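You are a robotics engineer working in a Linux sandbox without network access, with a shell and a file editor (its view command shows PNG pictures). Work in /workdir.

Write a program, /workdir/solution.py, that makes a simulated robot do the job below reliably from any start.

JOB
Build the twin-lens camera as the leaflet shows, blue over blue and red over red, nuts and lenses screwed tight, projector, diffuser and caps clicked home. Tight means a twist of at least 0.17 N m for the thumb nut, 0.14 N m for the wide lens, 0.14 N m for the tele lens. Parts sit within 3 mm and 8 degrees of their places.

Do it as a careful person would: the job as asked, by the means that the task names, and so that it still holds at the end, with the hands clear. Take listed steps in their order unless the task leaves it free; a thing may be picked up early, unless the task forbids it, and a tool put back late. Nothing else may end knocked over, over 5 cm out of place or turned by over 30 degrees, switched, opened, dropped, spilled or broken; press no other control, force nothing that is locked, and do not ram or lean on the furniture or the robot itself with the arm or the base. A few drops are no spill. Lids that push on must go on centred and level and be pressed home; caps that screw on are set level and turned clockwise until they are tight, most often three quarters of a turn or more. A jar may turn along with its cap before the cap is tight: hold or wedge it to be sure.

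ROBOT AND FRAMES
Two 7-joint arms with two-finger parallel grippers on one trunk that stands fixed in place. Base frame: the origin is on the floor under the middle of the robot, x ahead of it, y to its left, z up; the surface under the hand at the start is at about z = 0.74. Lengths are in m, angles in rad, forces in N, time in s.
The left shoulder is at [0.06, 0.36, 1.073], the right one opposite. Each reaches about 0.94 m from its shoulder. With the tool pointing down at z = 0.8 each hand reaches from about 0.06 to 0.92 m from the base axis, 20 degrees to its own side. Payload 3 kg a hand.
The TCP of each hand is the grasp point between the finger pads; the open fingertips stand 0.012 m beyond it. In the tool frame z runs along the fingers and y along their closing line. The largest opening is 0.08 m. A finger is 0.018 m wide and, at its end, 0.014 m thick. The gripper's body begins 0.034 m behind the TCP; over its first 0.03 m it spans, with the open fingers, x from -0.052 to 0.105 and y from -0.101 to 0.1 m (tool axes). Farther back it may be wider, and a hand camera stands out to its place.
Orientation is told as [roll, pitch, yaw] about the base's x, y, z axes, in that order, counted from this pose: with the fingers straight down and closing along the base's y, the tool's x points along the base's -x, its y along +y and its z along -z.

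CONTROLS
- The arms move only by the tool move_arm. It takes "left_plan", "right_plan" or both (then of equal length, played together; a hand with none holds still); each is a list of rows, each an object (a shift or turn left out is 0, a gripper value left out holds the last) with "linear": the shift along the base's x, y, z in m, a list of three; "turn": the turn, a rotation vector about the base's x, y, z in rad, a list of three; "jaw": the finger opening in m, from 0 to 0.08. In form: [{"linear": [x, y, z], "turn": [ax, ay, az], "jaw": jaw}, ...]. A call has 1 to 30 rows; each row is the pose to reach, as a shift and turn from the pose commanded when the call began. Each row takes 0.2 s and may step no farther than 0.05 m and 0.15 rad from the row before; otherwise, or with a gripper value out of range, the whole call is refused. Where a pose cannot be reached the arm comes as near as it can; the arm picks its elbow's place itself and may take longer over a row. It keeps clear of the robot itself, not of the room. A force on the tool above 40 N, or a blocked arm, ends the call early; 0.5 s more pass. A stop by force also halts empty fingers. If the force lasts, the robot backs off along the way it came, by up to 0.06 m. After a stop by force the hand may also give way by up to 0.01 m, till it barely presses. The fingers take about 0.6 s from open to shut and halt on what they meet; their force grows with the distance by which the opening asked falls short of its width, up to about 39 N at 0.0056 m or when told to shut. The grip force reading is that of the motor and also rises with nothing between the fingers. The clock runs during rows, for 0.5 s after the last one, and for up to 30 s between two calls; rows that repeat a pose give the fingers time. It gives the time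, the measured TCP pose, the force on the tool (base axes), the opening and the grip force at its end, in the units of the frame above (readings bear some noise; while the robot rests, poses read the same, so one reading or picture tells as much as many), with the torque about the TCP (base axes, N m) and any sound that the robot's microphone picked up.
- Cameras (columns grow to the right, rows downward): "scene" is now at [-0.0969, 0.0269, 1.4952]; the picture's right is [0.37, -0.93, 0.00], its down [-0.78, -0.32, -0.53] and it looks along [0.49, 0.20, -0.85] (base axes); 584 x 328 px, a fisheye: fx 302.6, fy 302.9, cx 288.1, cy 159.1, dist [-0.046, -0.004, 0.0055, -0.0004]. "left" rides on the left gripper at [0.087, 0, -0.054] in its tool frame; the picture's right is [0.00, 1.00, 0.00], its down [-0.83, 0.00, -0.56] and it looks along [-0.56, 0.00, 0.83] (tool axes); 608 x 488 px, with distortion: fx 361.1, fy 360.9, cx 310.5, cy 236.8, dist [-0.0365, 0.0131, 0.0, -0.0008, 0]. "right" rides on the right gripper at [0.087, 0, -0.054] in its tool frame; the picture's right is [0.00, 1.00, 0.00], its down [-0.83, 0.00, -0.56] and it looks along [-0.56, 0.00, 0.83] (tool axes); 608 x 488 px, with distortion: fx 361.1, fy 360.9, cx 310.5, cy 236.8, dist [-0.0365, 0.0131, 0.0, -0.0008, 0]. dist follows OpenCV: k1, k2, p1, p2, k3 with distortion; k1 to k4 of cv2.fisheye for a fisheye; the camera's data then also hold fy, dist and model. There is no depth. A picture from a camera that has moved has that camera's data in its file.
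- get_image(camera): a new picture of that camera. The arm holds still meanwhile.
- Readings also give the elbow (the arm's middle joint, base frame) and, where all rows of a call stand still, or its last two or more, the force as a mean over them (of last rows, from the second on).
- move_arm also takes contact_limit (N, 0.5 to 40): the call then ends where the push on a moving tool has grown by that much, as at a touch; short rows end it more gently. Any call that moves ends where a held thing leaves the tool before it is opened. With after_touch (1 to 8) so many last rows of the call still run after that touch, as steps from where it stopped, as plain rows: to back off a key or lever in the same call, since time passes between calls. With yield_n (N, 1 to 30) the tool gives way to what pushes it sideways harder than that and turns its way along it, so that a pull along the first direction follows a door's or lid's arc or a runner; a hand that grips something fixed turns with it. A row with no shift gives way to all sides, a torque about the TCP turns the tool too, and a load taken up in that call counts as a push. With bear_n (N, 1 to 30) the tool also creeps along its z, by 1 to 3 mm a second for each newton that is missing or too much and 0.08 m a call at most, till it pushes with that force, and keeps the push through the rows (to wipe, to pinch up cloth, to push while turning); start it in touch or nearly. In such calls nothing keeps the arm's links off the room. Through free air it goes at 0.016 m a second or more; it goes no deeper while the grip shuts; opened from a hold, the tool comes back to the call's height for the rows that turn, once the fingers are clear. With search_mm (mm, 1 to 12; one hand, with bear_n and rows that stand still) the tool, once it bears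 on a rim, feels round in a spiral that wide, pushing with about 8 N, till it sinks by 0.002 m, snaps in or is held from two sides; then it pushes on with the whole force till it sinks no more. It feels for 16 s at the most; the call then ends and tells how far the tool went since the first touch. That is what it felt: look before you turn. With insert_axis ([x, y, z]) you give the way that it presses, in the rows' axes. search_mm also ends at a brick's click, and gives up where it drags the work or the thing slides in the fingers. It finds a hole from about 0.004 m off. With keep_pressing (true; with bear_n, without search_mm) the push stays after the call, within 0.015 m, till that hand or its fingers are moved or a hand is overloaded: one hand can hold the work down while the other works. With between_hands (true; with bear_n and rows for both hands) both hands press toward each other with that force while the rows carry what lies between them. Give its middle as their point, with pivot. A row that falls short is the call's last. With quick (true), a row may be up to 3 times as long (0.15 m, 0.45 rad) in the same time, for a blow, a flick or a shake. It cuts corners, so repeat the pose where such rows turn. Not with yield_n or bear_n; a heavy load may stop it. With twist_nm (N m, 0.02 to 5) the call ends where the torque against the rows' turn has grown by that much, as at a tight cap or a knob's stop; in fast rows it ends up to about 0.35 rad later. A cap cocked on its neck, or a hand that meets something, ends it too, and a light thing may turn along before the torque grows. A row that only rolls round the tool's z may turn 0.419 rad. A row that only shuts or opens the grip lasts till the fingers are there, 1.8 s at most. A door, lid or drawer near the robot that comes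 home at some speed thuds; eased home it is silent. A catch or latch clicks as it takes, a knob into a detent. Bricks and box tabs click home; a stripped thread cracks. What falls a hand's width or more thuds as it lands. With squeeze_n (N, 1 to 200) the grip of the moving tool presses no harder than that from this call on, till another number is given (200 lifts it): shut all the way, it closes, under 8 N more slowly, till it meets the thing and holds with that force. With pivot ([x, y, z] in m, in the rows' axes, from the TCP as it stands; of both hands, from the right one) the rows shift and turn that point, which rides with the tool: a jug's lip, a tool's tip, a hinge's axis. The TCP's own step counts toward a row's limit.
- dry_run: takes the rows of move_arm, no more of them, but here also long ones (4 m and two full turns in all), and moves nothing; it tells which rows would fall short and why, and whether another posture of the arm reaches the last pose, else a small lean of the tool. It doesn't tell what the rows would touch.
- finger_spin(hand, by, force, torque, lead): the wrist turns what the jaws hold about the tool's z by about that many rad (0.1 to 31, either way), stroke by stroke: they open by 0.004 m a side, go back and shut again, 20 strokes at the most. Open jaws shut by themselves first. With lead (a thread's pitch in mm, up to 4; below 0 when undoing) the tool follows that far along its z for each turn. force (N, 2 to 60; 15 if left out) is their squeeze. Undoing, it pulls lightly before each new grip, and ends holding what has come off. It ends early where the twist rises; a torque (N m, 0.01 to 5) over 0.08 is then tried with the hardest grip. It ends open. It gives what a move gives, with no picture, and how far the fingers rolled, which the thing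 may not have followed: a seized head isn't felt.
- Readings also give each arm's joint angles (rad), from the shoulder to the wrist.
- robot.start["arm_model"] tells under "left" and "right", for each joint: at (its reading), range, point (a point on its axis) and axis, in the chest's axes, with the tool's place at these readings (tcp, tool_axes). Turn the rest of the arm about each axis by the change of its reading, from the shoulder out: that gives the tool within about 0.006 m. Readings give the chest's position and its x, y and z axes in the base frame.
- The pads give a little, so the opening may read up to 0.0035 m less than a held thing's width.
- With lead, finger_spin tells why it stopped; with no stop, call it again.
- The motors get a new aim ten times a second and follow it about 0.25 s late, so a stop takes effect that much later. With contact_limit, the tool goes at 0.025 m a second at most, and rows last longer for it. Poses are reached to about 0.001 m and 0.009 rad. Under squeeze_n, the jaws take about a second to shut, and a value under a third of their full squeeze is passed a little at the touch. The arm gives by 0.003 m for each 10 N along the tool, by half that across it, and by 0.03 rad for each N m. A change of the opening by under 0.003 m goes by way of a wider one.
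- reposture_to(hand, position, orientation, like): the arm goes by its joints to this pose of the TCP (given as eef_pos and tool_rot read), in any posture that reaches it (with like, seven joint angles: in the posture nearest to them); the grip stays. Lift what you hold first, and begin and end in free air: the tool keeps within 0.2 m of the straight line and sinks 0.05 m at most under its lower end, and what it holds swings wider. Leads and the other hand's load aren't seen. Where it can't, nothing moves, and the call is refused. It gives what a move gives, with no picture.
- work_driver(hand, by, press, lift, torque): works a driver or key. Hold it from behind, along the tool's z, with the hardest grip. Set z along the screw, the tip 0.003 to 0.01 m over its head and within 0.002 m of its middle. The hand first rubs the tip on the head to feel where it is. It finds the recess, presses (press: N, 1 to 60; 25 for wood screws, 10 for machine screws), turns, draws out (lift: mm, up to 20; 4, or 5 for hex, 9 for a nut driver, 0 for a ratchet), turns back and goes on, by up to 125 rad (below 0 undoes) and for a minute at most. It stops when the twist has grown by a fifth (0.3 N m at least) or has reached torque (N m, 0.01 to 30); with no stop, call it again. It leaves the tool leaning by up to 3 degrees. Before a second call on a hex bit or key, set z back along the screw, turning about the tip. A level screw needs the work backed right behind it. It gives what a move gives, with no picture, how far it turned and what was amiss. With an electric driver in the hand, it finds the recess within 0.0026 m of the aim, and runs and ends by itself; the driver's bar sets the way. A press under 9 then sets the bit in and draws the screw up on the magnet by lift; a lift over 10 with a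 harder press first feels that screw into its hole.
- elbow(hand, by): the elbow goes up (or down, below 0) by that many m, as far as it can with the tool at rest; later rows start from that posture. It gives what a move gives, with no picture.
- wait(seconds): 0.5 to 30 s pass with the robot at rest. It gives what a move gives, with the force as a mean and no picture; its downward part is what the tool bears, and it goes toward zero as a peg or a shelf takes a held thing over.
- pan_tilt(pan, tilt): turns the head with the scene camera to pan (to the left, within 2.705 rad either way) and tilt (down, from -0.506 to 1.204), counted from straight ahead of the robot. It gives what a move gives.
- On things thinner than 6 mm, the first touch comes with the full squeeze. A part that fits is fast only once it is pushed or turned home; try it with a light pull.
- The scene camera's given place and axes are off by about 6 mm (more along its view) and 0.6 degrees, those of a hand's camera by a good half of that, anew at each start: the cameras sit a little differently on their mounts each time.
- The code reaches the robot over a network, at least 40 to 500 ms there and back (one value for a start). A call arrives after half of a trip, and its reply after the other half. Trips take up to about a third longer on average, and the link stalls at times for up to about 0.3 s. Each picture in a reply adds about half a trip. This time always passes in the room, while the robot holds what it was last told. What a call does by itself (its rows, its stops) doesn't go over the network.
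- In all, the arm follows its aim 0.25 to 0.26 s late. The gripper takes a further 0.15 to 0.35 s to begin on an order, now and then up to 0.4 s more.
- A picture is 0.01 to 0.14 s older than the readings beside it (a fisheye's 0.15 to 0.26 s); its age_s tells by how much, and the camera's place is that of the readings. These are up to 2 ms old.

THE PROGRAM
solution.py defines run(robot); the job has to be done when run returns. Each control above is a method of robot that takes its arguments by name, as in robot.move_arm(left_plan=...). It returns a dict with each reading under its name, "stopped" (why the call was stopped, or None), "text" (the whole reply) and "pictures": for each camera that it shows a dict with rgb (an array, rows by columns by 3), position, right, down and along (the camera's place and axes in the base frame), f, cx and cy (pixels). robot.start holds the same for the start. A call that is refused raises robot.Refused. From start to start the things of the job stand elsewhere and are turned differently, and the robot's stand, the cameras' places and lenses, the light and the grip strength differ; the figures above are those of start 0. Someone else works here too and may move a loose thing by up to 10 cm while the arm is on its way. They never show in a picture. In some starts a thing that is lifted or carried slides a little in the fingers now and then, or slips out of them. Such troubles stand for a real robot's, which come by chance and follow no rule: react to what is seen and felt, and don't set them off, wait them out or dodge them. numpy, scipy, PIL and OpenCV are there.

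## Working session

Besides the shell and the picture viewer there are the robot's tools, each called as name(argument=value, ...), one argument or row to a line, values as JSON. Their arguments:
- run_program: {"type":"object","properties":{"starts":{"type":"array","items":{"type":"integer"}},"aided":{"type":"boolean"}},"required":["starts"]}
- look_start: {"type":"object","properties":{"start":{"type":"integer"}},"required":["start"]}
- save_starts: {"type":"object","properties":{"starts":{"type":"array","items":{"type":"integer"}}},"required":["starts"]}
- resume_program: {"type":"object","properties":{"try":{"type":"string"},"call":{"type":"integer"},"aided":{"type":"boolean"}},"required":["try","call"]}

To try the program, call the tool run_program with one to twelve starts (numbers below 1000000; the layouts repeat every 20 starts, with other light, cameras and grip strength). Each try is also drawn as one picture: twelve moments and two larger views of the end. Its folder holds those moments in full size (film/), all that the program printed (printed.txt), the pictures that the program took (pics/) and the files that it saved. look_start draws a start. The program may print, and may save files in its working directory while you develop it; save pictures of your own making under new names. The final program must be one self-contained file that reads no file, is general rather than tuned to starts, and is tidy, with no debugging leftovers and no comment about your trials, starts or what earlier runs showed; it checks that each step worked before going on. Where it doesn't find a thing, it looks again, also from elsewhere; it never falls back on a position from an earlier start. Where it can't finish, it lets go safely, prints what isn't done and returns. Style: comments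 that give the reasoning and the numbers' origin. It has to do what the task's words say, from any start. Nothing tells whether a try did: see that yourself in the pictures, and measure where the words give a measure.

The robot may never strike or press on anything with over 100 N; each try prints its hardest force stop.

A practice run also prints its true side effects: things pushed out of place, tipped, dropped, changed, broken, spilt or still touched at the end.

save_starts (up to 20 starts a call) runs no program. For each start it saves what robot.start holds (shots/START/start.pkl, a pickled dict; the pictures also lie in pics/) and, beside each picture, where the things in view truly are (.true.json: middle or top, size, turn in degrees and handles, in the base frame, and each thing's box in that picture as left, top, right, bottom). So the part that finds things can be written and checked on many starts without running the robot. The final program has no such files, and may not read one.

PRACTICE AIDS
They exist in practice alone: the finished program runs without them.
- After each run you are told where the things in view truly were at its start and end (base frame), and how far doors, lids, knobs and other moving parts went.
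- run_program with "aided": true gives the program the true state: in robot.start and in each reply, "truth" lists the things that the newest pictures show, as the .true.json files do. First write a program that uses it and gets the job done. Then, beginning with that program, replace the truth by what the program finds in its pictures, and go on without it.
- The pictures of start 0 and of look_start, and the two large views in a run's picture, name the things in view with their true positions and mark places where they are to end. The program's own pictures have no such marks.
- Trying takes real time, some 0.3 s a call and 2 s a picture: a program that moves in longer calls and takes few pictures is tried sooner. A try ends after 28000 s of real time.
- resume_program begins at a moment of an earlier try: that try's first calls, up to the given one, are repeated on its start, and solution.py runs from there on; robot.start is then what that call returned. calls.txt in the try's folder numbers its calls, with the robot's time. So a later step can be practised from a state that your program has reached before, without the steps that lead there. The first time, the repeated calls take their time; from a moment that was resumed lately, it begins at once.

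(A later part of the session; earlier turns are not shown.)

run_program(
  starts=[170,171,172,173,174,175,176,177],
  aided=true,
)

```text
start 170: the program ran to its end; ended at 2173 s after 1388 calls; force stops 0; side effects: none; picture: runs/046_start170/film.png
truly, at the start (base frame, m): camera base middle [0.665, 0.17, 0.771], turned -90.0 degrees; sensor board middle [0.769, 0.268, 0.747], turned 89.0 degrees; filter cell middle [0.756, 0.168, 0.747], turned -123.0 degrees; light baffle middle [0.55, 0.167, 0.751], turned 67.0 degrees; spacer middle [0.81, 0.2, 0.755], turned 54.0 degrees; sensor board middle [0.506, 0.529, 0.747], turned -60.0 degrees; filter cell middle [0.569, 0.296, 0.747], turned 3.0 degrees; light baffle middle [0.792, 0.507, 0.751], turned 50.0 degrees; spacer middle [0.671, -0.011, 0.755], turned -55.0 degrees; front plate middle [0.679, 0.425, 0.759], turned -76.0 degrees; thumb nut middle [0.771, -0.06, 0.747], turned -39.0 degrees; thumb nut middle [0.77, 0.089, 0.747], turned 127.0 degrees; dot projector middle [0.599, 0.021, 0.753], turned 8.0 degrees; diffuser middle [0.794, -0.192, 0.749], turned 24.0 degrees; wide lens middle [0.535, -0.128, 0.76], turned 95.0 degrees; lens cap middle [0.483, 0.173, 0.746], turned -8.0 degrees
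truly, at the end (base frame, m): camera base middle [0.661, 0.172, 0.771], turned -94.0 degrees; spacer middle [0.654, 0.074, 0.773], turned -74.0 degrees; front plate middle [0.661, 0.171, 0.793], turned -94.0 degrees; thumb nut middle [0.654, 0.074, 0.801], turned 48.0 degrees; diffuser middle [0.661, 0.171, 0.798], turned 21.0 degrees; lens cap middle [0.665, 0.221, 0.831], turned 0.0 degrees; tele lens middle [0.658, 0.121, 0.824], turned -18.0 degrees; lens cap middle [0.658, 0.121, 0.851], turned -74.0 degrees; plate rest middle [0.68, 0.425, 0.747], turned -76.0 degrees
68s]   stroke 25.0 False 0.04 [ -0.7  -0.8 103.4]
[1329 2084s]   tighten -0.007 0.303 [0.09, 0.13, 0.14, 0.19, 0.2, 0.19, 0.24, 0.49] 
[1329 2084s]   stroke 25.4 False 0.48 [  0.2   0.2 104. ]
[1333 2088s]   work [-0.2  1.1  0. ] -0.0105 0.74 0.92 T[-0.5  0.5 -0.1]yaw0
[1333 2088s]   confirm tele [ 0.3 -1.4  0. ] 0.0 0.83 0.93 T[ 0.  -1.4 -0.1] T[ 0.3 -2.9 -0.1]
[1333 2088s] == blue cap -50
[1337 2097s]   pick blue cap [ 0.2 -0.1  0. ] 1.0 T[0.3 0.3 0.1]
[1340 2099s]   pick blue cap [-0.2  0.2  0. ] 1.0 T[0.5 0.1 0.1]
[1345 2105s]   pick blue cap [-0.2 -0.5  0. ] 1.0 T[-0.3  0.6  0.1]
[1345 2105s]   held [-0.4  0.  14.1] 0.0455 T[-0.3  0.6  0.1]
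[1350 2113s]   grip [-0.  0.  0.] [-0.  -0.1  0. ] 0.98 0.99 T[-0.1  0.8  0.6] T[-0.1  0.8  0.6]
[1350 2113s]   work [0.  0.3 0. ] -0.0006 0.64 0.8 T[-0.5  0.2 -0.1]yaw0
[1350 2113s]   host [-0.  -0.3  0. ] 0.0 0.27
[1351 2116s]   aim T[ 0.1  0.7 -0.1] T[-0.5  0.2 -0.1]yaw0
[1352 2117s]   touch 9.2  T[-0.2 -0.1  0.4]
[1353 2122s]   STOP stopped in row 2 (left hand): it sank and bears again, or is held from two sides; the commanded pose is now the measured one [665.  221.7 839.7  -1.2  -0.4 -57.7]
[1353 2122s]   search 1.1  T[-0.1 -0.2  0.5]tilt4
[1355 2125s]   press 14 -0.7 heard: snap T[-0.1  0.3  0.3]tilt2
[1359 2129s]   work [-0.  0.  0.] -0.0003 0.63 0.76 T[-0.5  0.2 -0.1]yaw0
[1359 2129s]   confirm blue cap [-0.4 -3.4  0. ] 0.0 1.0 0.99 T[-0.1 -0.   0.6] T[-0.5 -3.4  0.6]
[1362 2135s]   work [-0.5 -2.1  0. ] -0.0003 0.86 0.87 T[ 0.   2.2 -0.1]yaw0
[1362 2135s]   confirm blue cap [-0.1 -0.7  0. ] 0.0 0.92 1.0 T[ 0.1 -0.6  0.6] T[-0.  -1.3  0.6]
[1362 2135s] == red cap 50
[1365 2141s]   pick red cap [0.4 0.2 0. ] 0.98 T[ 0.  -0.5  0.1]
[1368 2143s]   pick red cap [-0.  -0.2  0. ] 0.99 T[ 0.  -0.3  0.1]
[1374 2149s]   pick red cap [-0.1 -0.4  0. ] 0.92 T[0.1 0.1 0.1]
[1374 2149s]   held [-0.4  0.  14.8] 0.0362 T[0.1 0.1 0.1]
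[1379 2157s]   grip [ 0.4 -0.  -0.3] [ 0.  -0.1  0. ] 1.0 0.98 T[0.5 0.  0.1] T[ 0.4 -0.4 -0.1]
[1379 2157s]   work [ 0.3 -0.2  0. ] -0.0013 0.85 0.94 T[-0.3  2.4 -0.1]yaw0
[1379 2157s]   host [-0.4  0.3  0. ] 0.0 0.95
[1380 2160s]   aim T[0.4 0.3 0.8] T[-0.3  2.4 -0.1]yaw0
[1381 2162s]   touch 0.9  T[0.2 0.4 0.7]
[1383 2165s]   press 14 -0.3 heard: snap T[ 0.4  0.2 -0.1]
[1387 2169s]   work [ 0.1 -0.3  0. ] 0.0008 0.89 0.95 T[-0.4  2.8 -0.1]yaw0
[1387 2169s]   confirm red cap [0.1 0.9 0. ] 0.0 1.0 0.98 T[ 0.5 -0.4  0.6] T[0.5 0.6 0.6]
The camera is built.
[1388 2173s] real time 1959 cpu 274

start 171: the program ran to its end; ended at 3052 s after 1580 calls; force stops 0; side effects: none; picture: runs/046_start171/film.png
truly, at the start (base frame, m): camera base middle [0.457, 0.176, 0.771], turned 80.0 degrees; sensor board middle [0.359, 0.385, 0.747], turned -41.0 degrees; light baffle middle [0.444, 0.441, 0.751], turned 16.0 degrees; spacer middle [0.57, 0.195, 0.755], turned -10.0 degrees; sensor board middle [0.349, 0.154, 0.747], turned -73.0 degrees; light baffle middle [0.359, 0.312, 0.751], turned -159.0 degrees; spacer middle [0.595, 0.02, 0.755], turned 144.0 degrees; front plate middle [0.562, 0.433, 0.759], turned -87.0 degrees; thumb nut middle [0.553, 0.096, 0.747], turned -123.0 degrees; thumb nut middle [0.553, -0.188, 0.747], turned 111.0 degrees; dot projector middle [0.339, -0.277, 0.753], turned 170.0 degrees; diffuser middle [0.709, -0.242, 0.749], turned 167.0 degrees; wide lens middle [0.325, 0.016, 0.76], turned -58.0 degrees; lens cap middle [0.432, -0.03, 0.746], turned -101.0 degrees; tele lens middle [0.461, -0.178, 0.77], turned 30.0 degrees; lens cap middle [0.521, -0.059, 0.746], turned 59.0 degrees
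truly, at the end (base frame, m): camera base middle [0.455, 0.175, 0.771], turned 80.0 degrees; sensor board middle [0.465, 0.224, 0.769], turned -100.0 degrees; light baffle middle [0.447, 0.126, 0.775], turned -105.0 degrees; sensor board middle [0.447, 0.126, 0.769], turned 80.0 degrees; light baffle middle [0.465, 0.223, 0.775], turned -30.0 degrees; front plate middle [0.455, 0.175, 0.793], turned 80.0 degrees; thumb nut middle [0.438, 0.079, 0.801], turned -24.0 degrees; thumb nut middle [0.473, 0.272, 0.801], turned -142.0 degrees; diffuser middle [0.455, 0.175, 0.798], turned -155.0 degrees; wide lens middle [0.446, 0.126, 0.814], turned 93.0 degrees; lens cap middle [0.446, 0.126, 0.831], turned 166.0 degrees; tele lens middle [0.464, 0.224, 0.824], turned -170.0 degrees; lens cap middle [0.464, 0.224, 0.851], turned 126.0 degrees; plate rest middle [0.562, 0.433, 0.747], turned -87.0 degrees; leaflet middle [0.774, 0.217, 0.873], turned -91.0 degrees; highlighter middle [0.885, -0.34, 0.749], turned -65.0 degrees
ke 21.1 True -0.03 [ -0.7  -0.2 103.8]
[1507 2947s]   stroke 25.2 False 0.04 [ -0.1  -0.1 104.4]
[1517 2960s]   tighten 0.013 0.22 [0.21, 0.23, 0.23] 
[1517 2960s]   stroke 25.3 False 0.24 [ -0.3  -0.2 103.7]
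[1521 2964s]   work [-0.3 -0.7  0. ] 0.0038 0.92 0.93 T[-0.8  0.4 -0.1]yaw0
[1521 2964s]   confirm tele [0.1 1.3 0. ] 0.0 0.82 0.91 T[-0.1 -0.5 -0.1] T[ 0.   0.8 -0.1]
[1521 2964s] == blue cap -50
[1525 2973s]   pick blue cap [-0.8  0.7  0. ] 0.99 T[ 0.5 -0.3  0.1]
[1528 2975s]   pick blue cap [0. 0. 0.] 1.0 T[ 0.4 -0.4  0.1]
[1535 2983s]   pick blue cap [0.2 0.3 0. ] 1.0 T[ 0.3 -0.7  0.1]
[1535 2983s]   held [-0.   0.  14.3] 0.0454 T[ 0.3 -0.7  0.1]
[1540 2992s]   grip [-0.3  0.   0.3] [-0.  -0.1  0. ] 0.97 1.0 T[ 0.3 -0.   0.4] T[0.5 0.1 0.8]
[1540 2992s]   work [-0.2 -0.1  0. ] -0.0011 0.46 0.76 T[-0.6  0.6 -0.1]yaw0
[1540 2992s]   host [-0.3  0.   0. ] 0.0 0.79
[1543 2997s]   aim T[-0.3 -0.5 -0.2] T[-0.6  0.6 -0.1]yaw0
[1544 2999s]   touch 7.7  T[-0.3 -0.3 -0. ]tilt1
[1545 3001s]   STOP stopped in row 2 (left hand): it sank and bears again, or is held from two sides; the commanded pose is now the measured one [ 446.6  125.5  839.    -0.1    0.3 -144.9]
[1545 3001s]   search 0.2 heard: snap T[-0.6 -0.5  0.4]
[1549 3005s]   work [ 0. -0.  0.] 0.0003 0.59 0.79 T[-0.6  0.6 -0.1]yaw0
[1549 3005s]   confirm blue cap [0.5 0.4 0. ] 0.0 0.94 0.99 T[-0.7  0.4  0.6] T[-0.2  0.9  0.6]
[1549 3005s] == red cap 50
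[1553 3012s]   pick red cap [-0.2  0.7  0. ] 0.99 T[ 0.  -0.6  0.1]
[1556 3015s]   pick red cap [-0.2 -0.5  0. ] 0.99 T[ 0.3 -0.2  0.1]
[1564 3023s]   pick red cap [-0.6 -0.9  0. ] 0.98 T[-0.1 -0.3  0.1]
[1564 3023s]   held [-0.3 -0.  14.3] 0.0366 T[-0.1 -0.3  0.1]
[1569 3033s]   grip [ 0.1  0.  -0.1] [-0.  -0.3  0. ] 1.0 0.98 T[ 0.4 -0.4  0.1] T[ 0.6 -0.5 -0.1]
[1569 3033s]   work [-0.   0.3  0. ] 0.0014 0.6 0.8 T[-0.6  0.3 -0.1]yaw0
[1569 3033s]   host [ 0.9 -0.9  0. ] 0.0 0.84
[1573 3040s]   aim T[0.  0.2 0.1]tilt1 T[-0.6  0.3 -0.1]yaw0
[1574 3041s]   touch 8.2  T[-0.1  0.4  0.4]tilt1
[1575 3043s]   STOP stopped in row 2 (left hand): it sank and bears again, or is held from two sides; the commanded pose is now the measured one [464.  223.8 858.7   0.4  -0.6 -23.2]
[1575 3043s]   search -0.1 heard: snap T[-0.4  0.3  0.7]tilt3
[1579 3047s]   work [0.  0.3 0. ] -0.0003 0.67 0.79 T[-0.6 -0.  -0.1]yaw0
[1579 3047s]   confirm red cap [-1.1  0.2  0. ] 0.0 1.0 0.98 T[ 0.3 -0.2  0.6] T[-0.8 -0.   0.6]
The camera is built.
[1580 3052s] real time 2763 cpu 572

start 172: the program ran to its end; ended at 522 s after 217 calls; force stops 0; side effects: tc board1 is still touched; picture: runs/046_start172/film.png
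truly, at the start (base frame, m): camera base middle [0.41, 0.07, 0.771], turned -103.0 degrees; sensor board middle [0.646, 0.105, 0.747], turned 158.0 degrees; filter cell middle [0.583, 0.183, 0.747], turned -171.0 degrees; light baffle middle [0.664, 0.353, 0.751], turned -158.0 degrees; spacer middle [0.565, 0.057, 0.755], turned -22.0 degrees; sensor board middle [0.47, 0.265, 0.747], turned -120.0 degrees; filter cell middle [0.518, 0.202, 0.747], turned 171.0 degrees; light baffle middle [0.474, 0.456, 0.751], turned 137.0 degrees; front plate middle [0.579, 0.351, 0.759], turned -81.0 degrees; thumb nut middle [0.391, -0.383, 0.747], turned 71.0 degrees; dot projector middle [0.68, -0.302, 0.753], turned 99.0 degrees; diffuser middle [0.642, 0.014, 0.749], turned -176.0 degrees; wide lens middle [0.568, -0.162, 0.76], turned -99.0 degrees; lens cap middle [0.481, -0.195, 0.746], turned -25.0 degrees; tele lens middle [0.613, -0.273, 0.77], turned -85.0 degrees; lens cap middle [0.526, -0.02, 0.746], turned -115.0 degrees
truly, at the end (base frame, m): camera base middle [0.41, 0.07, 0.771], turned -103.0 degrees; sensor board middle [0.646, 0.105, 0.747], turned 158.0 degrees; filter cell middle [0.583, 0.183, 0.747], turned -171.0 degrees; light baffle middle [0.664, 0.353, 0.751], turned -158.0 degrees; spacer middle [0.565, 0.057, 0.755], turned -22.0 degrees; sensor board middle [0.693, -0.074, 0.936], turned -87.0 degrees; filter cell middle [0.518, 0.202, 0.747], turned 171.0 degrees; light baffle middle [0.474, 0.456, 0.751], turned 137.0 degrees; spacer middle [0.395, -0.109, 0.755], turned 123.0 degrees; front plate middle [0.579, 0.351, 0.759], turned -81.0 degrees; thumb nut middle [0.479, -0.316, 0.747], turned -66.0 degrees; thumb nut middle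 [0.391, -0.383, 0.747], turned 71.0 degrees; diffuser middle [0.642, 0.014, 0.749], turned -176.0 degrees; wide lens middle [0.568, -0.162, 0.76], turned -99.0 degrees; lens cap middle [0.481, -0.195, 0.746], turned -25.0 degrees; tele lens middle [0.613, -0.273, 0.77], turned -85.0 degrees
g 109 leaflet 2520
[99 150s] == board -50
[101 179s]   unwind right -0.48 -> -0.065 [-0.1  0.5  0.1  0.   2.  -2. ]
[104 184s]   pick board [0.1 0.4 0. ] 0.96 T[-0.2 -0.2  0. ]yaw-0
[107 186s]   pick board [-0.  -0.1  0. ] 0.96 T[-0.2 -0.1  0. ]yaw-0
[115 194s]   pick board [ 0.  -0.2  0. ] 0.96 T[0.8 0.2 0. ]yaw-0
[115 194s]   held [ 0.1 -0.2 17.2] 0.0256 T[0.8 0.2 0. ]yaw-0
[118 201s] INJECTED at row 9 of 12
[118 201s]   STOP injected slip [419.9 117.5 847.1   0.2  -0.2 -88.1]
board: the board left the fingers
[130 222s]   work [0.2 0.1 0. ] 0.0009 0.87 0.8 T[ 0.5  0.2 -0.1]yaw-0
[130 222s] seek board [432. 138.] 0.96 [429.4 135.  767.2] 171 T[ 0.6 -0.  -0.2]tilt171yaw-1
[130 222s]   shift right board 171 [  0.  -22.9 104.1] 37.6 [56.7 30.8  0. ]
[135 264s]   pick board [0.3 0.5 0. ] 0.78 T[ 0.3 -0.5 -0.2]tilt171yaw-1
[138 266s]   pick board [-0.3  0.2  0. ] 0.76 T[ 0.6 -0.7 -0.2]tilt171yaw-1
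[144 274s]   held [-1.3  1.1  7.1] 0.0367 T[ 0.6 -0.7 -0.2]tilt171yaw-1
[145 275s]   set down right board [548.4 133.3 767.9] [  0.   56.7 -46.2] 0.3 False
[165 324s]   work [-0.5 -0.6  0. ] 0.0006 0.89 0.93 T[ 1.   0.8 -0.1]yaw-0
[165 324s] seek board [528. 154.] 0.93 [526.7 152.  746.9] 180 T[ 0.3 -0.   0.1]tilt180yaw-0
[165 324s]   shift right board 180 [  0.  -17.2 146.1] 37.6 [ 53.9 128.5   0. ]
[169 359s]   pick board [-0.3  0.4  0. ] 0.89 T[ 0.6 -0.4  0.1]tilt180yaw-0
[172 362s]   pick board [-0.5  0.2  0. ] 0.9 T[ 1.1 -0.7  0.1]tilt180yaw-0
[179 371s]   held [0.1 0.4 3.2] 0.037 T[ 1.1 -0.7  0.1]tilt180yaw-0
[180 372s]   set down right board [601.1 -49.2 764.2] [  0.   53.3 108.4] 1.32 False
[196 409s]   unwind right -0.6 -> -0.089 [-0.3  0.4  0.1  2.  -3.  -3. ]
[198 411s] seek board [604. -78.] 1.0 [602.  -77.2 747.1] 180 
[198 411s]   shift right board 180 [  0.  -28.6 183.1] 37.6 [56.2 35.3  0. ]
[203 448s]   pick board [-0.4 -0.2  0. ] 0.97 
[206 451s]   pick board [-0.4 -0.1  0. ] 0.94 
[211 458s]   held [-0.3  0.2  8.1] 0.0373 T[ 0.8  0.5 -0.1]tilt180yaw-0
board: there is no free place for the board
board: there is no free place for the board
board: there is no free place for the board
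board: there is no free place for the board
board: there is no free place for the board
Stopped: there is no free place for the board. Not done: board, board, filter, filter, baffle, baffle, projector, spacer, spacer, plate, nut, nut, diffuser, wide, tele, blue cap, red cap.
The hands are not parked: there is no free place for the board.
[217 522s] real time 724 cpu 204

start 173: the program ran to its end; ended at 2570 s after 1476 calls; force stops 0; side effects: none; picture: runs/046_start173/film.png
truly, at the start (base frame, m): camera base middle [0.476, 0.178, 0.771], turned -89.0 degrees; sensor board middle [0.319, 0.337, 0.747], turned 104.0 degrees; light baffle middle [0.392, 0.245, 0.751], turned 67.0 degrees; spacer middle [0.637, 0.054, 0.755], turned -108.0 degrees; sensor board middle [0.587, 0.229, 0.747], turned -70.0 degrees; light baffle middle [0.43, 0.592, 0.751], turned -50.0 degrees; spacer middle [0.604, -0.218, 0.755], turned 133.0 degrees; front plate middle [0.586, 0.464, 0.759], turned -76.0 degrees; thumb nut middle [0.535, -0.007, 0.747], turned 129.0 degrees; thumb nut middle [0.281, -0.03, 0.747], turned -160.0 degrees; dot projector middle [0.421, -0.142, 0.753], turned -82.0 degrees; diffuser middle [0.477, -0.254, 0.749], turned -161.0 degrees; wide lens middle [0.307, 0.212, 0.76], turned 3.0 degrees; lens cap middle [0.342, 0.123, 0.746], turned 52.0 degrees; tele lens middle [0.544, -0.294, 0.77], turned -121.0 degrees; lens cap middle [0.525, -0.067, 0.746], turned -74.0 degrees
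truly, at the end (base frame, m): camera base middle [0.471, 0.176, 0.771], turned -94.0 degrees; sensor board middle [0.475, 0.226, 0.769], turned -94.0 degrees; front plate middle [0.472, 0.176, 0.793], turned -94.0 degrees; thumb nut middle [0.464, 0.078, 0.801], turned -22.0 degrees; diffuser middle [0.472, 0.176, 0.798], turned -19.0 degrees; wide lens middle [0.475, 0.226, 0.814], turned 135.0 degrees; lens cap middle [0.475, 0.226, 0.83], turned 35.0 degrees; tele lens middle [0.468, 0.126, 0.824], turned 50.0 degrees; lens cap middle [0.468, 0.126, 0.851], turned -116.0 degrees; plate rest middle [0.586, 0.464, 0.747], turned -76.0 degrees; leaflet middle [0.784, 0.159, 0.873], turned -95.0 degrees; highlighter middle [0.835, -0.29, 0.749], turned -65.0 degrees
]
[1380 2422s]   stroke 5.2 True -0.05 [ -0.3  -0.1 106. ]
[1385 2433s]   stroke 10.5 True 0.02 [ -0.1  -0.2 106.5]
[1393 2447s]   stroke 15.7 True -0.01 [ -0.4  -0.2 104.9]
[1398 2457s]   stroke 21.0 True -0.06 [ -0.5  -0.1 104.4]
[1402 2467s]   stroke 25.0 False -0.05 [ -0.3  -0.2 103.7]
[1417 2483s]   tighten 0.007 0.3 [0.16, 0.18, 0.23, 0.18, 0.48] 
[1417 2483s]   stroke 25.2 False 0.49 [ -0.7   0.  103. ]
[1421 2487s]   work [-0.2 -0.6  0. ] -0.01 0.82 0.92 T[-0.3 -0.  -0.1]yaw0
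[1421 2487s]   confirm tele [0.5 0.4 0. ] 0.0 0.81 0.91 T[-0.4 -0.5 -0.1] T[ 0.1 -0.  -0.1]
[1421 2487s] == blue cap -50
[1425 2495s]   pick blue cap [-0.1  0.4  0. ] 1.0 T[0.5 0.4 0.1]
[1428 2497s]   pick blue cap [-0.1  0.1  0. ] 1.0 T[0.5 0.3 0.1]
[1434 2503s]   pick blue cap [0.5 0.4 0. ] 1.0 T[-0.  -0.1  0.1]
[1434 2503s]   held [ 0.4 -0.1 14. ] 0.045 T[-0.  -0.1  0.1]
[1439 2512s]   grip [-0.2 -0.   0.2] [-0.  -0.6  0. ] 0.98 0.99 T[-0.2 -0.5  0.3] T[-0.3 -0.4  0.5]
[1439 2512s]   work [-0.2 -0.4  0. ] -0.0013 0.72 0.91 T[-0.1  0.4 -0.1]yaw0
[1439 2512s]   host [ 0.3 -1.1  0. ] 0.0 0.85
[1441 2516s]   aim T[ 0.2  0.2 -0.1] T[-0.1  0.4 -0.1]yaw0
[1442 2518s]   touch 1.0  T[0.2 0.3 0.6]
[1444 2521s]   press 14 -0.2 heard: snap T[-0.5  0.3 -0.2]
[1448 2526s]   work [0.1 0.  0. ] -0.0004 0.79 0.82 T[-0.2  0.3 -0.1]yaw0
[1448 2526s]   confirm blue cap [-0.8  0.6  0. ] 0.0 0.85 0.99 T[ 0.1 -0.2 -0.4] T[-0.7  0.5 -0.4]
[1448 2526s] == red cap 50
[1452 2533s]   pick red cap [-0.   0.7  0. ] 0.99 T[0.  0.3 0.1]
[1455 2535s]   pick red cap [-0.1 -0.1  0. ] 0.99 T[0.1 0.4 0.1]
[1460 2542s]   pick red cap [-0.2 -0.9  0. ] 0.98 T[0.3 0.3 0.1]
[1460 2542s]   held [-0.3 -0.1 15.1] 0.0368 T[0.3 0.3 0.1]
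[1465 2551s]   grip [ 0.1 -0.  -0.1] [ 0.  -0.3 -0. ] 1.0 0.97 T[-0.1  0.3  0.5] T[-0.2  0.1  0.5]
[1465 2551s]   work [ 0.6 -0.4  0. ] -0.0088 0.59 0.97 T[-0.8  0.7 -0.1]yaw1
[1465 2551s]   host [-0.9 -0.3  0. ] 0.0 0.95
[1469 2556s]   aim T[0.  0.2 0.7] T[-0.8  0.7 -0.1]yaw1
[1470 2558s]   touch 7.5  T[0.5 0.4 0.1]tilt3
[1471 2562s]   STOP stopped in row 2 (left hand): it sank and bears again, or is held from two sides; the commanded pose is now the measured one [ 467.8  126.1  859.5    0.1   -0.1 -132.2]
[1471 2562s]   search -0.1 heard: snap T[0.4 0.1 0.7]tilt1
[1475 2566s]   work [-0.4 -0.   0. ] -0.0008 0.69 0.96 T[-0.3  0.7 -0.1]yaw1
[1475 2566s]   confirm red cap [0.8 0.8 0. ] 0.0 0.99 0.99 T[ 0.3 -0.3  0.6] T[1.1 0.5 0.6]
The camera is built.
[1476 2570s] real time 2369 cpu 422

start 174: the program ran to its end; ended at 1873 s after 1281 calls; force stops 0; side effects: none; picture: runs/046_start174/film.png
truly, at the start (base frame, m): camera base middle [0.5, 0.179, 0.771], turned -172.0 degrees; sensor board middle [0.414, 0.597, 0.747], turned -153.0 degrees; filter cell middle [0.467, 0.272, 0.747], turned 166.0 degrees; light baffle middle [0.418, 0.343, 0.751], turned 150.0 degrees; spacer middle [0.7, 0.172, 0.755], turned 61.0 degrees; sensor board middle [0.702, 0.26, 0.747], turned -143.0 degrees; filter cell middle [0.559, 0.31, 0.747], turned 40.0 degrees; light baffle middle [0.611, 0.276, 0.751], turned 85.0 degrees; spacer middle [0.447, 0.023, 0.755], turned -22.0 degrees; front plate middle [0.566, 0.515, 0.759], turned -66.0 degrees; thumb nut middle [0.613, -0.003, 0.747], turned -35.0 degrees; thumb nut middle [0.554, -0.157, 0.747], turned -53.0 degrees; dot projector middle [0.405, -0.156, 0.753], turned 77.0 degrees; diffuser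 middle [0.402, -0.007, 0.749], turned 28.0 degrees; wide lens middle [0.536, -0.065, 0.76], turned 144.0 degrees; lens cap middle [0.667, -0.207, 0.746], turned 139.0 degrees
truly, at the end (base frame, m): camera base middle [0.495, 0.179, 0.771], turned -174.0 degrees; sensor board middle [0.446, 0.173, 0.769], turned -174.0 degrees; light baffle middle [0.446, 0.173, 0.775], turned 41.0 degrees; spacer middle [0.592, 0.189, 0.773], turned 19.0 degrees; sensor board middle [0.545, 0.183, 0.769], turned 6.0 degrees; light baffle middle [0.545, 0.183, 0.775], turned 57.0 degrees; front plate middle [0.496, 0.179, 0.793], turned -174.0 degrees; thumb nut middle [0.593, 0.189, 0.801], turned -141.0 degrees; thumb nut middle [0.398, 0.169, 0.801], turned 56.0 degrees; dot projector middle [0.495, 0.179, 0.773], turned -164.0 degrees; diffuser middle [0.496, 0.179, 0.798], turned 71.0 degrees; wide lens middle [0.546, 0.184, 0.814], turned -52.0 degrees; lens cap middle [0.546, 0.184, 0.831], turned -171.0 degrees; tele lens middle [0.446, 0.174, 0.824], turned 69.0 degrees; lens cap middle [0.446, 0.174, 0.851], turned -126.0 degrees; plate rest middle [0.566, 0.515, 0.747], turned -66.0 degrees
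ap [ 0.2 -0.1  0. ] 1.0 T[-0.3  0.   0.1]
[1220 1773s]   pick blue cap [ 0.5 -0.   0. ] 1.0 T[0.2 0.  0.1]
[1220 1773s]   held [-0.3  0.1 14.8] 0.0452 T[0.2 0.  0.1]
[1225 1783s]   grip [-0.1 -0.   0.1] [-0.  -0.4 -0. ] 0.88 0.99 T[ 0.1  0.1 -0.2] T[ 0.1  0.1 -0.1]
[1225 1783s]   work [0.3 0.3 0. ] -0.0006 0.68 0.88 T[-0.  -0.4 -0.1]yaw0
[1225 1783s]   host [ 0.3 -0.7  0. ] 0.0 0.77
[1226 1786s]   aim T[-0.   0.1  0.1] T[-0.  -0.4 -0.1]yaw0
[1227 1787s]   touch 7.7  T[ 0.2 -0.4 -0. ]
[1228 1793s]   STOP stopped in row 2 (left hand): it sank and bears again, or is held from two sides; the commanded pose is now the measured one [545.3 184.7 839.2  -0.1   0.2 -47.8]
[1228 1793s]   search -0.1 heard: snap T[0.6 0.5 0.8]
[1232 1796s]   work [3.1 0.4 0. ] 0.0012 0.75 0.86 T[-0.2  0.2 -0.1]yaw0
[1232 1796s]   confirm blue cap [-0.4  0.4  0. ] 0.0 0.97 1.0 T[0.6 0.3 0.6] T[0.2 0.8 0.6]
[1232 1796s] == red cap 50
[1232 1796s]   shift right red cap 0 [ 0.   8.6 30. ] 36.6 [8.6 0.  1. ]
[1234 1803s]   unwind left -0.36 -> -0.363 [0.  0.1 0.3 2.  0.  0. ]
[1235 1805s]   unwind left -0.36 -> -0.363 [0. 0. 0. 0. 0. 0.]
[1238 1808s]   pick red cap [ 0.1 -0.1  0. ] 0.98 T[ 0.3 -0.5  0.1]
[1241 1811s]   pick red cap [ 0.1 -0.   0. ] 0.98 T[ 0.2 -0.5  0.1]
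[1248 1818s]   pick red cap [0.1 0.1 0. ] 0.98 T[ 0.1 -0.6  0.1]
[1248 1818s]   held [-2.1 -0.  16.4] 0.0365 T[ 0.1 -0.6  0.1]
[1249 1819s]   set down right red cap [ 456.1 -173.7  756.5] [ 0.   8.6 70.2] 0.0 True
[1257 1835s]   pick red cap [0.1 0.3 0. ] 0.99 T[-0.4  0.   0.1]
[1260 1837s]   pick red cap [-0.1  0.1  0. ] 0.99 T[-0.3 -0.1  0.1]
[1265 1842s]   pick red cap [ 0.1 -0.7  0. ] 0.99 T[-0.3  0.6  0.1]
[1265 1842s]   held [-0.8 -0.  15.3] 0.0362 T[-0.3  0.6  0.1]
[1270 1852s]   grip [ 0.5 -0.  -0.4] [-0.  -0.3 -0. ] 0.98 0.99 T[-0.4  0.7  0.4] T[-0.3  0.2 -0. ]
[1270 1852s]   work [ 0.4 -0.2  0. ] 0.0003 0.69 0.86 T[-0.5  0.4 -0.1]yaw0
[1270 1852s]   host [-0.1 -1.   0. ] 0.0 0.73
[1271 1856s]   aim T[-0.1  0.5  0.7] T[-0.5  0.4 -0.1]yaw0
[1272 1858s]   touch 1.0  T[-0.1  0.   0.6]
[1274 1860s]   press 14 -0.4 heard: snap T[-0.1  0.1  0. ]
[1278 1865s]   work [-0.1  0.1  0. ] 0.0004 0.8 0.82 T[-0.4  0.3 -0.1]yaw0
[1278 1865s]   confirm red cap [-0.1  0.6  0. ] 0.0 0.97 0.99 T[-0.3 -0.4  0.6] T[-0.4  0.2  0.6]
[1280 1871s]   unwind left -0.39 -> -0.386 [-0.1 -0.2  0.1  2.   2.   2. ]
[1281 1872s]   unwind left -0.39 -> -0.386 [ 0.   0.  -0.1  0.   0.   0. ]
The camera is built.
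[1281 1872s] real time 1779 cpu 206

start 175: the program ran to its end; ended at 2014 s after 1243 calls; force stops 0; side effects: none; picture: runs/046_start175/film.png
truly, at the start (base frame, m): camera base middle [0.515, 0.12, 0.771], turned -90.0 degrees; sensor board middle [0.423, 0.341, 0.747], turned -106.0 degrees; filter cell middle [0.471, 0.403, 0.747], turned -131.0 degrees; light baffle middle [0.369, 0.432, 0.751], turned -93.0 degrees; spacer middle [0.447, -0.131, 0.755], turned 25.0 degrees; sensor board middle [0.339, 0.339, 0.747], turned -7.0 degrees; filter cell middle [0.611, 0.267, 0.747], turned 110.0 degrees; light baffle middle [0.391, 0.249, 0.751], turned -117.0 degrees; spacer middle [0.491, -0.295, 0.755], turned 78.0 degrees; front plate middle [0.595, 0.414, 0.759], turned -119.0 degrees; thumb nut middle [0.519, -0.137, 0.747], turned -122.0 degrees; thumb nut middle [0.66, -0.084, 0.747], turned 145.0 degrees; dot projector middle [0.343, -0.174, 0.753], turned 129.0 degrees; diffuser middle [0.714, -0.232, 0.749], turned 150.0 degrees; wide lens middle [0.5, -0.08, 0.76], turned 5.0 degrees; lens cap middle [0.438, 0.146, 0.746], turned -85.0 degrees
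truly, at the end (base frame, m): camera base middle [0.493, 0.132, 0.771], turned -93.0 degrees; sensor board middle [0.496, 0.181, 0.769], turned 87.0 degrees; sensor board middle [0.491, 0.082, 0.769], turned 87.0 degrees; spacer middle [0.487, 0.034, 0.773], turned 64.0 degrees; front plate middle [0.493, 0.132, 0.793], turned -93.0 degrees; thumb nut middle [0.488, 0.034, 0.801], turned -50.0 degrees; thumb nut middle [0.498, 0.23, 0.801], turned 176.0 degrees; diffuser middle [0.493, 0.132, 0.798], turned 161.0 degrees; wide lens middle [0.495, 0.182, 0.814], turned -169.0 degrees; lens cap middle [0.495, 0.182, 0.831], turned -69.0 degrees; tele lens middle [0.49, 0.082, 0.824], turned -153.0 degrees; lens cap middle [0.49, 0.082, 0.851], turned -172.0 degrees; plate rest middle [0.594, 0.414, 0.747], turned -119.0 degrees; highlighter middle [0.885, -0.34, 0.749], turned -65.0 degrees
-0.3 -0.4  0.1]
[1154 1886s]   set down right blue cap [367.3 182.  758.5] [  0.  -25.8   2.3] 0.01 True
[1164 1905s]   pick blue cap [-0.7 -0.2  0. ] 1.0 T[ 0.2 -0.1  0.1]
[1167 1907s]   pick blue cap [-0.2  0.2  0. ] 0.99 T[ 0.4 -0.3  0.1]
[1176 1916s]   pick blue cap [0.4 0.1 0. ] 1.0 T[-0.1 -0.4  0.1]
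[1176 1916s]   held [-0.4  0.  15. ] 0.0447 T[-0.1 -0.4  0.1]
[1181 1924s]   grip [ 0. -0.  0.] [-0.  -0.4 -0. ] 0.92 0.99 T[0.  0.2 0.7]tilt1 T[0.1 0.2 0.7]tilt1
[1181 1924s]   work [ 0.1 -0.4  0. ] 0.0001 0.61 0.84 T[ 0.1  1.2 -0.1]yaw-0
[1181 1924s]   host [ 0.4 -0.6  0. ] 0.0 0.87
[1185 1929s]   aim T[-0.4  0.  -0.3] T[ 0.1  1.2 -0.1]yaw-0
[1186 1931s]   touch 1.3  T[-0.8  0.5  0.3]
[1188 1934s]   press 14 -0.3 heard: snap T[-0.5  0.1 -0.1]
[1192 1938s]   work [-0.2 -0.1  0. ] 0.0004 0.66 0.88 T[ 0.3  1.3 -0.1]yaw-0
[1192 1938s]   confirm blue cap [-0.7 -0.   0. ] 0.0 1.0 0.99 T[0.1 0.1 0.6] T[-0.7  0.1  0.6]
[1192 1938s] == red cap 50
[1192 1938s]   shift right red cap 0 [ 0.  -8.6 37.5] 36.6 [-8.6  0.   1. ]
[1196 1950s]   pick red cap [0.  0.7 0. ] 0.99 T[0.1 0.2 0.1]
[1199 1952s]   pick red cap [-0.3  0.1  0. ] 0.98 T[0.4 0.1 0.1]
[1207 1960s]   pick red cap [-0.3  0.1  0. ] 0.98 T[ 0.7 -0.   0.1]
[1207 1960s]   held [ 2.2  0.2 15.8] 0.0361 T[ 0.7 -0.   0.1]
[1208 1961s]   set down right red cap [388.  -42.2 756. ] [ 0.  -8.6 89.1] 0.01 True
[1210 1965s]   unwind right 0.49 -> 0.346 [ 0.   0.5  0.1  0.   0.  -3. ]
[1219 1982s]   pick red cap [-3.   0.4  0. ] 0.99 T[0.2 0.1 0.1]
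[1222 1984s]   pick red cap [-0.   0.1  0. ] 0.99 T[ 0.3 -0.   0.1]
[1230 1992s]   pick red cap [ 0.2 -0.1  0. ] 0.99 T[0.1 0.1 0.1]
[1230 1992s]   held [-0.3 -0.1 14.1] 0.0366 T[0.1 0.1 0.1]
[1235 2000s]   grip [ 0.4 -0.  -0.3] [-0.  -0.3 -0. ] 0.96 0.97 T[-0.4  0.3  0.3] T[-0.5 -0.1 -0. ]
[1235 2000s]   work [0.2 0.  0. ] -0.0015 0.82 0.92 T[ 0.   1.2 -0.1]yaw0
[1235 2000s]   host [-0.8 -0.8  0. ] 0.0 0.94
[1236 2003s]   aim T[-0.4 -0.2 -0.2] T[ 0.   1.2 -0.1]yaw0
[1237 2004s]   touch 7.3  T[ 0.3 -0.2  0.3]tilt1
[1238 2006s]   STOP stopped in row 2 (left hand): it sank and bears again, or is held from two sides; the commanded pose is now the measured one [ 489.9   82.1  858.6    0.3    0.  -106.3]
[1238 2006s]   search -0.0 heard: snap T[0.1 0.2 0.7]
[1242 2009s]   work [ 0.1 -0.2  0. ] 0.0003 0.92 0.97 T[-0.   1.4 -0.1]yaw0
[1242 2009s]   confirm red cap [0.3 0.9 0. ] 0.0 0.92 0.98 T[ 0.1 -0.   0.6] T[0.4 0.9 0.6]
The camera is built.
[1243 2014s] real time 1968 cpu 274

start 176: the program ran to its end; ended at 2791 s after 1436 calls; force stops 0; side effects: none; picture: runs/046_start176/film.png
truly, at the start (base frame, m): camera base middle [0.584, 0.017, 0.771], turned 28.0 degrees; sensor board middle [0.537, 0.494, 0.747], turned 121.0 degrees; light baffle middle [0.409, 0.223, 0.751], turned 80.0 degrees; spacer middle [0.724, -0.14, 0.755], turned 145.0 degrees; sensor board middle [0.417, 0.331, 0.747], turned -23.0 degrees; filter cell middle [0.609, 0.143, 0.747], turned 84.0 degrees; light baffle middle [0.421, 0.068, 0.751], turned -22.0 degrees; spacer middle [0.595, -0.371, 0.755], turned 144.0 degrees; front plate middle [0.586, 0.31, 0.759], turned -75.0 degrees; thumb nut middle [0.514, -0.114, 0.747], turned 96.0 degrees; thumb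 nut middle [0.643, -0.223, 0.747], turned 158.0 degrees; dot projector middle [0.447, -0.207, 0.753], turned 162.0 degrees; diffuser middle [0.58, -0.269, 0.749], turned 69.0 degrees; wide lens middle [0.585, -0.153, 0.76], turned -142.0 degrees; lens cap middle [0.375, -0.241, 0.746], turned 2.0 degrees; tele lens middle [0.723, -0.308, 0.77], turned 49.0 degrees
truly, at the end (base frame, m): camera base middle [0.569, 0.017, 0.771], turned 26.0 degrees; sensor board middle [0.615, 0.039, 0.769], turned -154.0 degrees; light baffle middle [0.615, 0.039, 0.775], turned 43.0 degrees; spacer middle [0.482, -0.026, 0.773], turned 144.0 degrees; sensor board middle [0.525, -0.004, 0.769], turned 26.0 degrees; light baffle middle [0.525, -0.004, 0.775], turned 96.0 degrees; spacer middle [0.657, 0.061, 0.773], turned 143.0 degrees; front plate middle [0.57, 0.017, 0.793], turned 26.0 degrees; thumb nut middle [0.482, -0.026, 0.801], turned -154.0 degrees; thumb nut middle [0.657, 0.061, 0.801], turned -126.0 degrees; dot projector middle [0.569, 0.017, 0.773], turned -172.0 degrees; diffuser middle [0.57, 0.017, 0.798], turned 131.0 degrees; wide lens middle [0.525, -0.004, 0.814], turned 5.0 degrees; lens cap middle [0.525, -0.004, 0.831], turned -90.0 degrees; tele lens middle [0.615, 0.039, 0.824], turned -148.0 degrees; lens cap middle [0.615, 0.039, 0.851], turned 113.0 degrees
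.8  0.   1. ]
[1330 2602s]   pick blue cap [0.1 0.1 0. ] 1.0 T[0.6 0.1 0.1]
[1333 2605s]   pick blue cap [ 0.1 -0.4  0. ] 1.0 T[0.5 0.5 0.1]
[1343 2619s]   pick blue cap [0.2 0.3 0. ] 0.99 T[ 0.3 -0.8  0.1]
[1343 2619s]   held [-8.  -0.  16.1] 0.045 T[ 0.3 -0.8  0.1]
[1344 2621s]   set down right blue cap [ 431.8 -153.8  758. ] [  0.   25.8 -46.3] 0.0 True
[1355 2649s]   pick blue cap [-0.   0.5  0. ] 0.99 T[-0.2 -0.5  0.1]
[1358 2652s]   pick blue cap [ 0.  -0.1  0. ] 1.0 T[-0.2 -0.4  0.1]
[1369 2666s]   pick blue cap [ 0.5 -0.6  0. ] 1.0 T[-0.7  0.3  0.1]
[1369 2666s]   held [-0.7  0.2 15. ] 0.0455 T[-0.7  0.3  0.1]
[1374 2676s]   grip [-0.1 -0.   0.1] [-0.  -0.3  0. ] 0.96 0.99 T[-0.4  0.1  0.1] T[-0.4  0.2  0.1]
[1374 2676s]   work [0.4 0.  0. ] 0.0033 0.55 0.91 T[-0.5 -0.3 -0.1]yaw-0
[1374 2676s]   host [ 0.  -0.9  0. ] 0.0 0.83
[1376 2681s]   aim T[0.1 0.4 0.5] T[-0.5 -0.3 -0.1]yaw-0
[1377 2684s]   touch 1.1  T[-0.2  0.1  0.6]
[1379 2688s]   press 14 -0.1 heard: snap T[ 0.1 -0.1 -0.2]
[1383 2693s]   work [-0.1  0.1  0. ] -0.0021 0.64 0.92 T[-0.4 -0.4 -0.1]yaw-0
[1383 2693s]   confirm blue cap [-0.3  0.7  0. ] 0.0 0.99 0.99 T[0.3 0.4 0.6] T[0.1 1.1 0.6]
[1383 2693s] == red cap 50
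[1383 2693s]   shift right red cap 0 [ 0.  0. 60.] 36.6 [0. 0. 1.]
[1387 2704s]   pick red cap [-0.2 -0.8  0. ] 0.97 T[ 0.2 -0.   0.1]
[1390 2708s]   pick red cap [0.4 0.6 0. ] 0.97 T[-0.1 -0.7  0.1]
[1402 2723s]   pick red cap [-0.1 -0.4  0. ] 0.93 T[-0.  -0.3  0.1]
[1402 2723s]   held [ 0.8  0.1 14.6] 0.0364 T[-0.  -0.3  0.1]
[1403 2725s]   set down right red cap [ 532.3 -189.3  754.7] [ 0.   0.  64.8] 0.01 True
[1411 2743s]   pick red cap [-0.1  0.2  0. ] 0.99 T[-0.3 -0.4  0.1]
[1414 2747s]   pick red cap [ 0.2 -0.1  0. ] 0.99 T[-0.5 -0.3  0.1]
[1420 2756s]   pick red cap [-0.1 -0.4  0. ] 0.99 T[-0.3  0.1  0.1]
[1420 2756s]   held [-0.8 -0.  14.7] 0.0365 T[-0.3  0.1  0.1]
[1425 2767s]   grip [ 0.1  0.  -0. ] [ 0.  -0.4 -0. ] 1.0 0.98 T[-0.1 -0.5 -0.2] T[-0.1 -0.6 -0.3]
[1425 2767s]   work [-0.1  0.   0. ] -0.0036 0.63 0.85 T[-0.3 -0.5 -0.1]yaw-0
[1425 2767s]   host [-0.3 -1.3  0. ] 0.0 0.88
[1428 2773s]   aim T[-0.3  0.3  0.1] T[-0.3 -0.5 -0.1]yaw-0
[1429 2776s]   touch 1.3  T[-0.  -0.   0.3]
[1431 2780s]   press 14 -0.1 heard: snap T[ 0.4 -0.  -0.3]
[1435 2784s]   work [ 0.  -0.2  0. ] 0.0 0.69 0.87 T[-0.3 -0.2 -0.1]yaw-0
[1435 2784s]   confirm red cap [-0.3  0.8  0. ] 0.0 0.97 0.99 T[ 0.5 -0.3  0.6] T[0.2 0.5 0.6]
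The camera is built.
[1436 2790s] real time 2265 cpu 268

start 177: the program ran to its end; ended at 3299 s after 1337 calls; force stops 0; side effects: none; picture: runs/046_start177/film.png
truly, at the start (base frame, m): camera base middle [0.516, 0.207, 0.771], turned -96.0 degrees; sensor board middle [0.356, 0.518, 0.747], turned 54.0 degrees; filter cell middle [0.551, 0.362, 0.747], turned 7.0 degrees; light baffle middle [0.512, 0.42, 0.751], turned -5.0 degrees; sensor board middle [0.505, 0.629, 0.747], turned -123.0 degrees; filter cell middle [0.604, 0.129, 0.747], turned -53.0 degrees; light baffle middle [0.676, 0.271, 0.751], turned -21.0 degrees; spacer middle [0.494, 0.354, 0.755], turned 145.0 degrees; front plate middle [0.656, 0.512, 0.759], turned -89.0 degrees; thumb nut middle [0.39, 0.098, 0.747], turned 34.0 degrees; thumb nut middle [0.653, 0.135, 0.747], turned -144.0 degrees; dot projector middle [0.422, 0.183, 0.753], turned 102.0 degrees; diffuser middle [0.437, -0.09, 0.749], turned -89.0 degrees; wide lens middle [0.511, -0.184, 0.76], turned 27.0 degrees; lens cap middle [0.389, 0.306, 0.746], turned 150.0 degrees; tele lens middle [0.496, -0.101, 0.77], turned 106.0 degrees
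truly, at the end (base frame, m): camera base middle [0.51, 0.208, 0.771], turned -95.0 degrees; sensor board middle [0.514, 0.258, 0.769], turned -95.0 degrees; filter cell middle [0.551, 0.362, 0.747], turned 7.0 degrees; light baffle middle [0.512, 0.42, 0.751], turned -5.0 degrees; spacer middle [0.448, -0.006, 0.755], turned 54.0 degrees; sensor board middle [0.386, 0.738, 0.747], turned 117.0 degrees; filter cell middle [0.604, 0.129, 0.747], turned -53.0 degrees; light baffle middle [0.676, 0.271, 0.751], turned -21.0 degrees; spacer middle [0.494, 0.354, 0.755], turned 145.0 degrees; front plate middle [0.656, 0.512, 0.759], turned -89.0 degrees; thumb nut middle [0.39, 0.098, 0.747], turned 34.0 degrees; thumb nut middle [0.653, 0.135, 0.747], turned -144.0 degrees; dot projector middle [0.422, 0.183, 0.753], turned 102.0 degrees; diffuser middle [0.437, -0.09, 0.749], turned -89.0 degrees; wide lens middle [0.511, -0.184, 0.76], turned 27.0 degrees; lens cap middle [0.389, 0.306, 0.746], turned 150.0 degrees
98 2943s]   pick board [-0.5  0.   0. ] 0.56 T[ 0.5 -0.1 -0.8]tilt180yaw0
[1201 2946s]   pick board [-0.2  0.3  0. ] 0.34 T[ 0.6 -0.4 -0.8]tilt180yaw0
[1211 2958s]   held [-1.3  1.   7.6] 0.0373 T[-1.4 -0.4 -0.8]tilt180yaw0
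[1212 2959s]   set down left board [400.9 706.4 767.9] [  0.   56.7 -66.9] 0.48 False
[1219 2976s]   unwind left -0.38 -> -0.091 [-0.2  0.2  0.1  1.   0.  -4. ]
[1229 2993s] seek board [384. 734.] 0.94 [385.3 735.4 748.1] 175 T[-0.3  0.6 -1.1]tilt180yaw-0
[1229 2993s]   shift left board 175 [  0.  -28.6 -66.9] 37.6 [56.2 56.4  0. ]
[1233 3022s]   pick board [-0.6  0.1  0. ] 0.43 T[ 0.3  0.4 -1.1]tilt180yaw-0
[1236 3025s]   pick board [-0.2 -0.   0. ] 0.31 T[ 0.5  0.5 -1.1]tilt180yaw-0
[1241 3031s]   held [-0.5 -0.2  8. ] 0.0373 T[-0.5 -0.5 -1.1]tilt180yaw-0
[1242 3033s]   set down left board [401.2 705.8 767.3] [  0.   56.1 -66.9] 0.58 False
[1249 3050s]   unwind left -0.38 -> -0.099 [ 0.2  0.   0.1  0.   0.  -3. ]
[1259 3067s] seek board [388. 742.] 0.97 [386.1 741.8 747.6] 180 T[-0.1  0.2 -0.6]tilt180yaw-0
[1259 3067s]   shift left board 180 [  0.  -28.6 -67.9] 37.6 [56.2 35.3  0. ]
[1263 3098s]   pick board [-0.4  0.5  0. ] 0.72 T[ 0.3 -0.2 -0.6]tilt180yaw-0
[1266 3100s]   pick board [0.1 0.  0. ] 0.73 T[ 0.2 -0.2 -0.6]tilt180yaw-0
[1275 3112s]   held [-0.5 -0.4  8.3] 0.0371 T[ 0.2 -0.2 -0.6]tilt180yaw-0
[1276 3114s]   set down left board [401.3 705.5 767.9] [  0.   56.7 -66.9] 0.3 False
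[1283 3131s]   unwind left -0.42 -> -0.14 [ 0.2  0.  -0.6  0.   1.  -3. ]
[1293 3148s] seek board [388. 746.] 1.0 [389.5 746.6 747.8] 180 T[-0.5  0.4 -0.8]tilt180yaw0
[1293 3148s]   shift left board 180 [  0.  -28.6 -86.1] 37.6 [56.2 35.3  0. ]
[1297 3180s]   pick board [-0.2  0.7  0. ] 0.76 T[-0.2 -0.3 -0.8]tilt180yaw0
[1300 3182s]   pick board [-0.   0.4  0. ] 0.48 T[-0.2 -0.7 -0.8]tilt180yaw0
[1306 3191s]   held [-0.6  0.1  7.3] 0.0374 T[-0.2 -0.7 -0.8]tilt180yaw0
[1307 3193s]   set down left board [401.  706.4 767.3] [  0.   56.1 -66.9] 0.36 False
[1314 3210s]   unwind left -0.46 -> -0.202 [ 0.1 -0.2 -0.1  1.  -1.  -4. ]
[1324 3228s] seek board [388. 738.] 0.99 [386.  737.7 747.3] 180 T[-0.   0.3 -0.3]tilt180yaw0
board: the board could not be taken
Stopped: the board could not be taken. Not done: board, filter, filter, baffle, baffle, projector, spacer, spacer, plate, nut, nut, diffuser, wide, tele, blue cap, red cap.
[1336 3273s] seek board [388. 738.] 1.0 [386.  737.7 747.8] 180 T[-0.   0.3 -0.8]tilt180yaw0
[1337 3299s] real time 2827 cpu 1016
```

```bash
cd /workdir; grep -h "seek board" runs/*/printed.txt | grep -o "tilt[0-9]*" | sort | uniq -c | sort -rn | head; for r in 170 171 173 174 175 176 177; do echo "## $r: $(grep -c INJECTED runs/046_start$r/printed.txt) injected"; grep -E "^[a-z ]+: |drag|  shift .* (1?[0-9][0-9]) \[" runs/046_start$r/printed.txt | sed -E 's/^\[([0-9]+) [0-9]+s\] */\1 /; s/ \[.*//; s/the .* left the fingers/fell/' | uniq | tr '\n' ';' | cut -c1-900; echo; done
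```

```text
     39 tilt180
      2 tilt31
      1 tilt48
      1 tilt171
      1 tilt15
      1 tilt114
## 170: 5 injected
filter: fell;baffle: fell;projector: fell;410 shift right projector 91;447 shift left projector 89;474 shift left projector 90;projector: fell;533 shift left projector 88;projector: the hand met something beside the projector;558 shift left projector 89;projector: the hand met something beside the projector;583 shift left projector 88;613 shift left projector 88;projector: fell;673 shift left projector 92;704 shift left projector 88;

## 171: 5 injected
board: fell;board: the board could not be taken;filter: fell;691 shift left filter 89;baffle: fell;839 shift left baffle 90;

## 173: 5 injected
board: fell;filter: fell;baffle: fell;448 shift left baffle 63;projector: fell;spacer: fell;diffuser: fell;1070 shift right diffuser 180;1102 shift left diffuser 180;1132 shift left diffuser 93;wide: fell;

## 174: 5 injected
baffle: fell;projector: fell;341 shift right projector 180;369 shift right projector 88;nut: fell;nut: the nut is not well between the fingers;

## 175: 5 injected
board: fell;128 shift left board 49;board: fell;baffle: fell;nut: the nut is not well between the fingers;

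## 176: 5 injected
board: fell;filter: fell;401 shift left filter 99;432 shift left filter 89;filter: fell;projector: fell;

## 177: 2 injected
board: fell;161 shift left board 177;191 shift left board 114;board: fell;248 shift left board 176;282 shift left board 180;313 shift left board 176;343 shift left board 180;376 shift left board 180;405 shift left board 180;439 shift left board 175;472 shift left board 180;board: the board could not be taken;515 shift left board 180;553 shift left board 176;586 shift left board 180;620 shift left board 176;639 shift left board 180;668 shift left board 180;701 shift left board 176;732 shift left board 180;board: the board could not be taken;776 shift left board 178;808 shift left board 180;848 shift left board 180;882 shift left board 180;915 shift left board 175;947 shift left board 180;986 shift left board 177;1023 shift left board 180;board: the board could not be taken;1077 shift left board 180;1106 shift left board 180;1134 shift left board 180;1166 shift left board 180;1194 shift le
```

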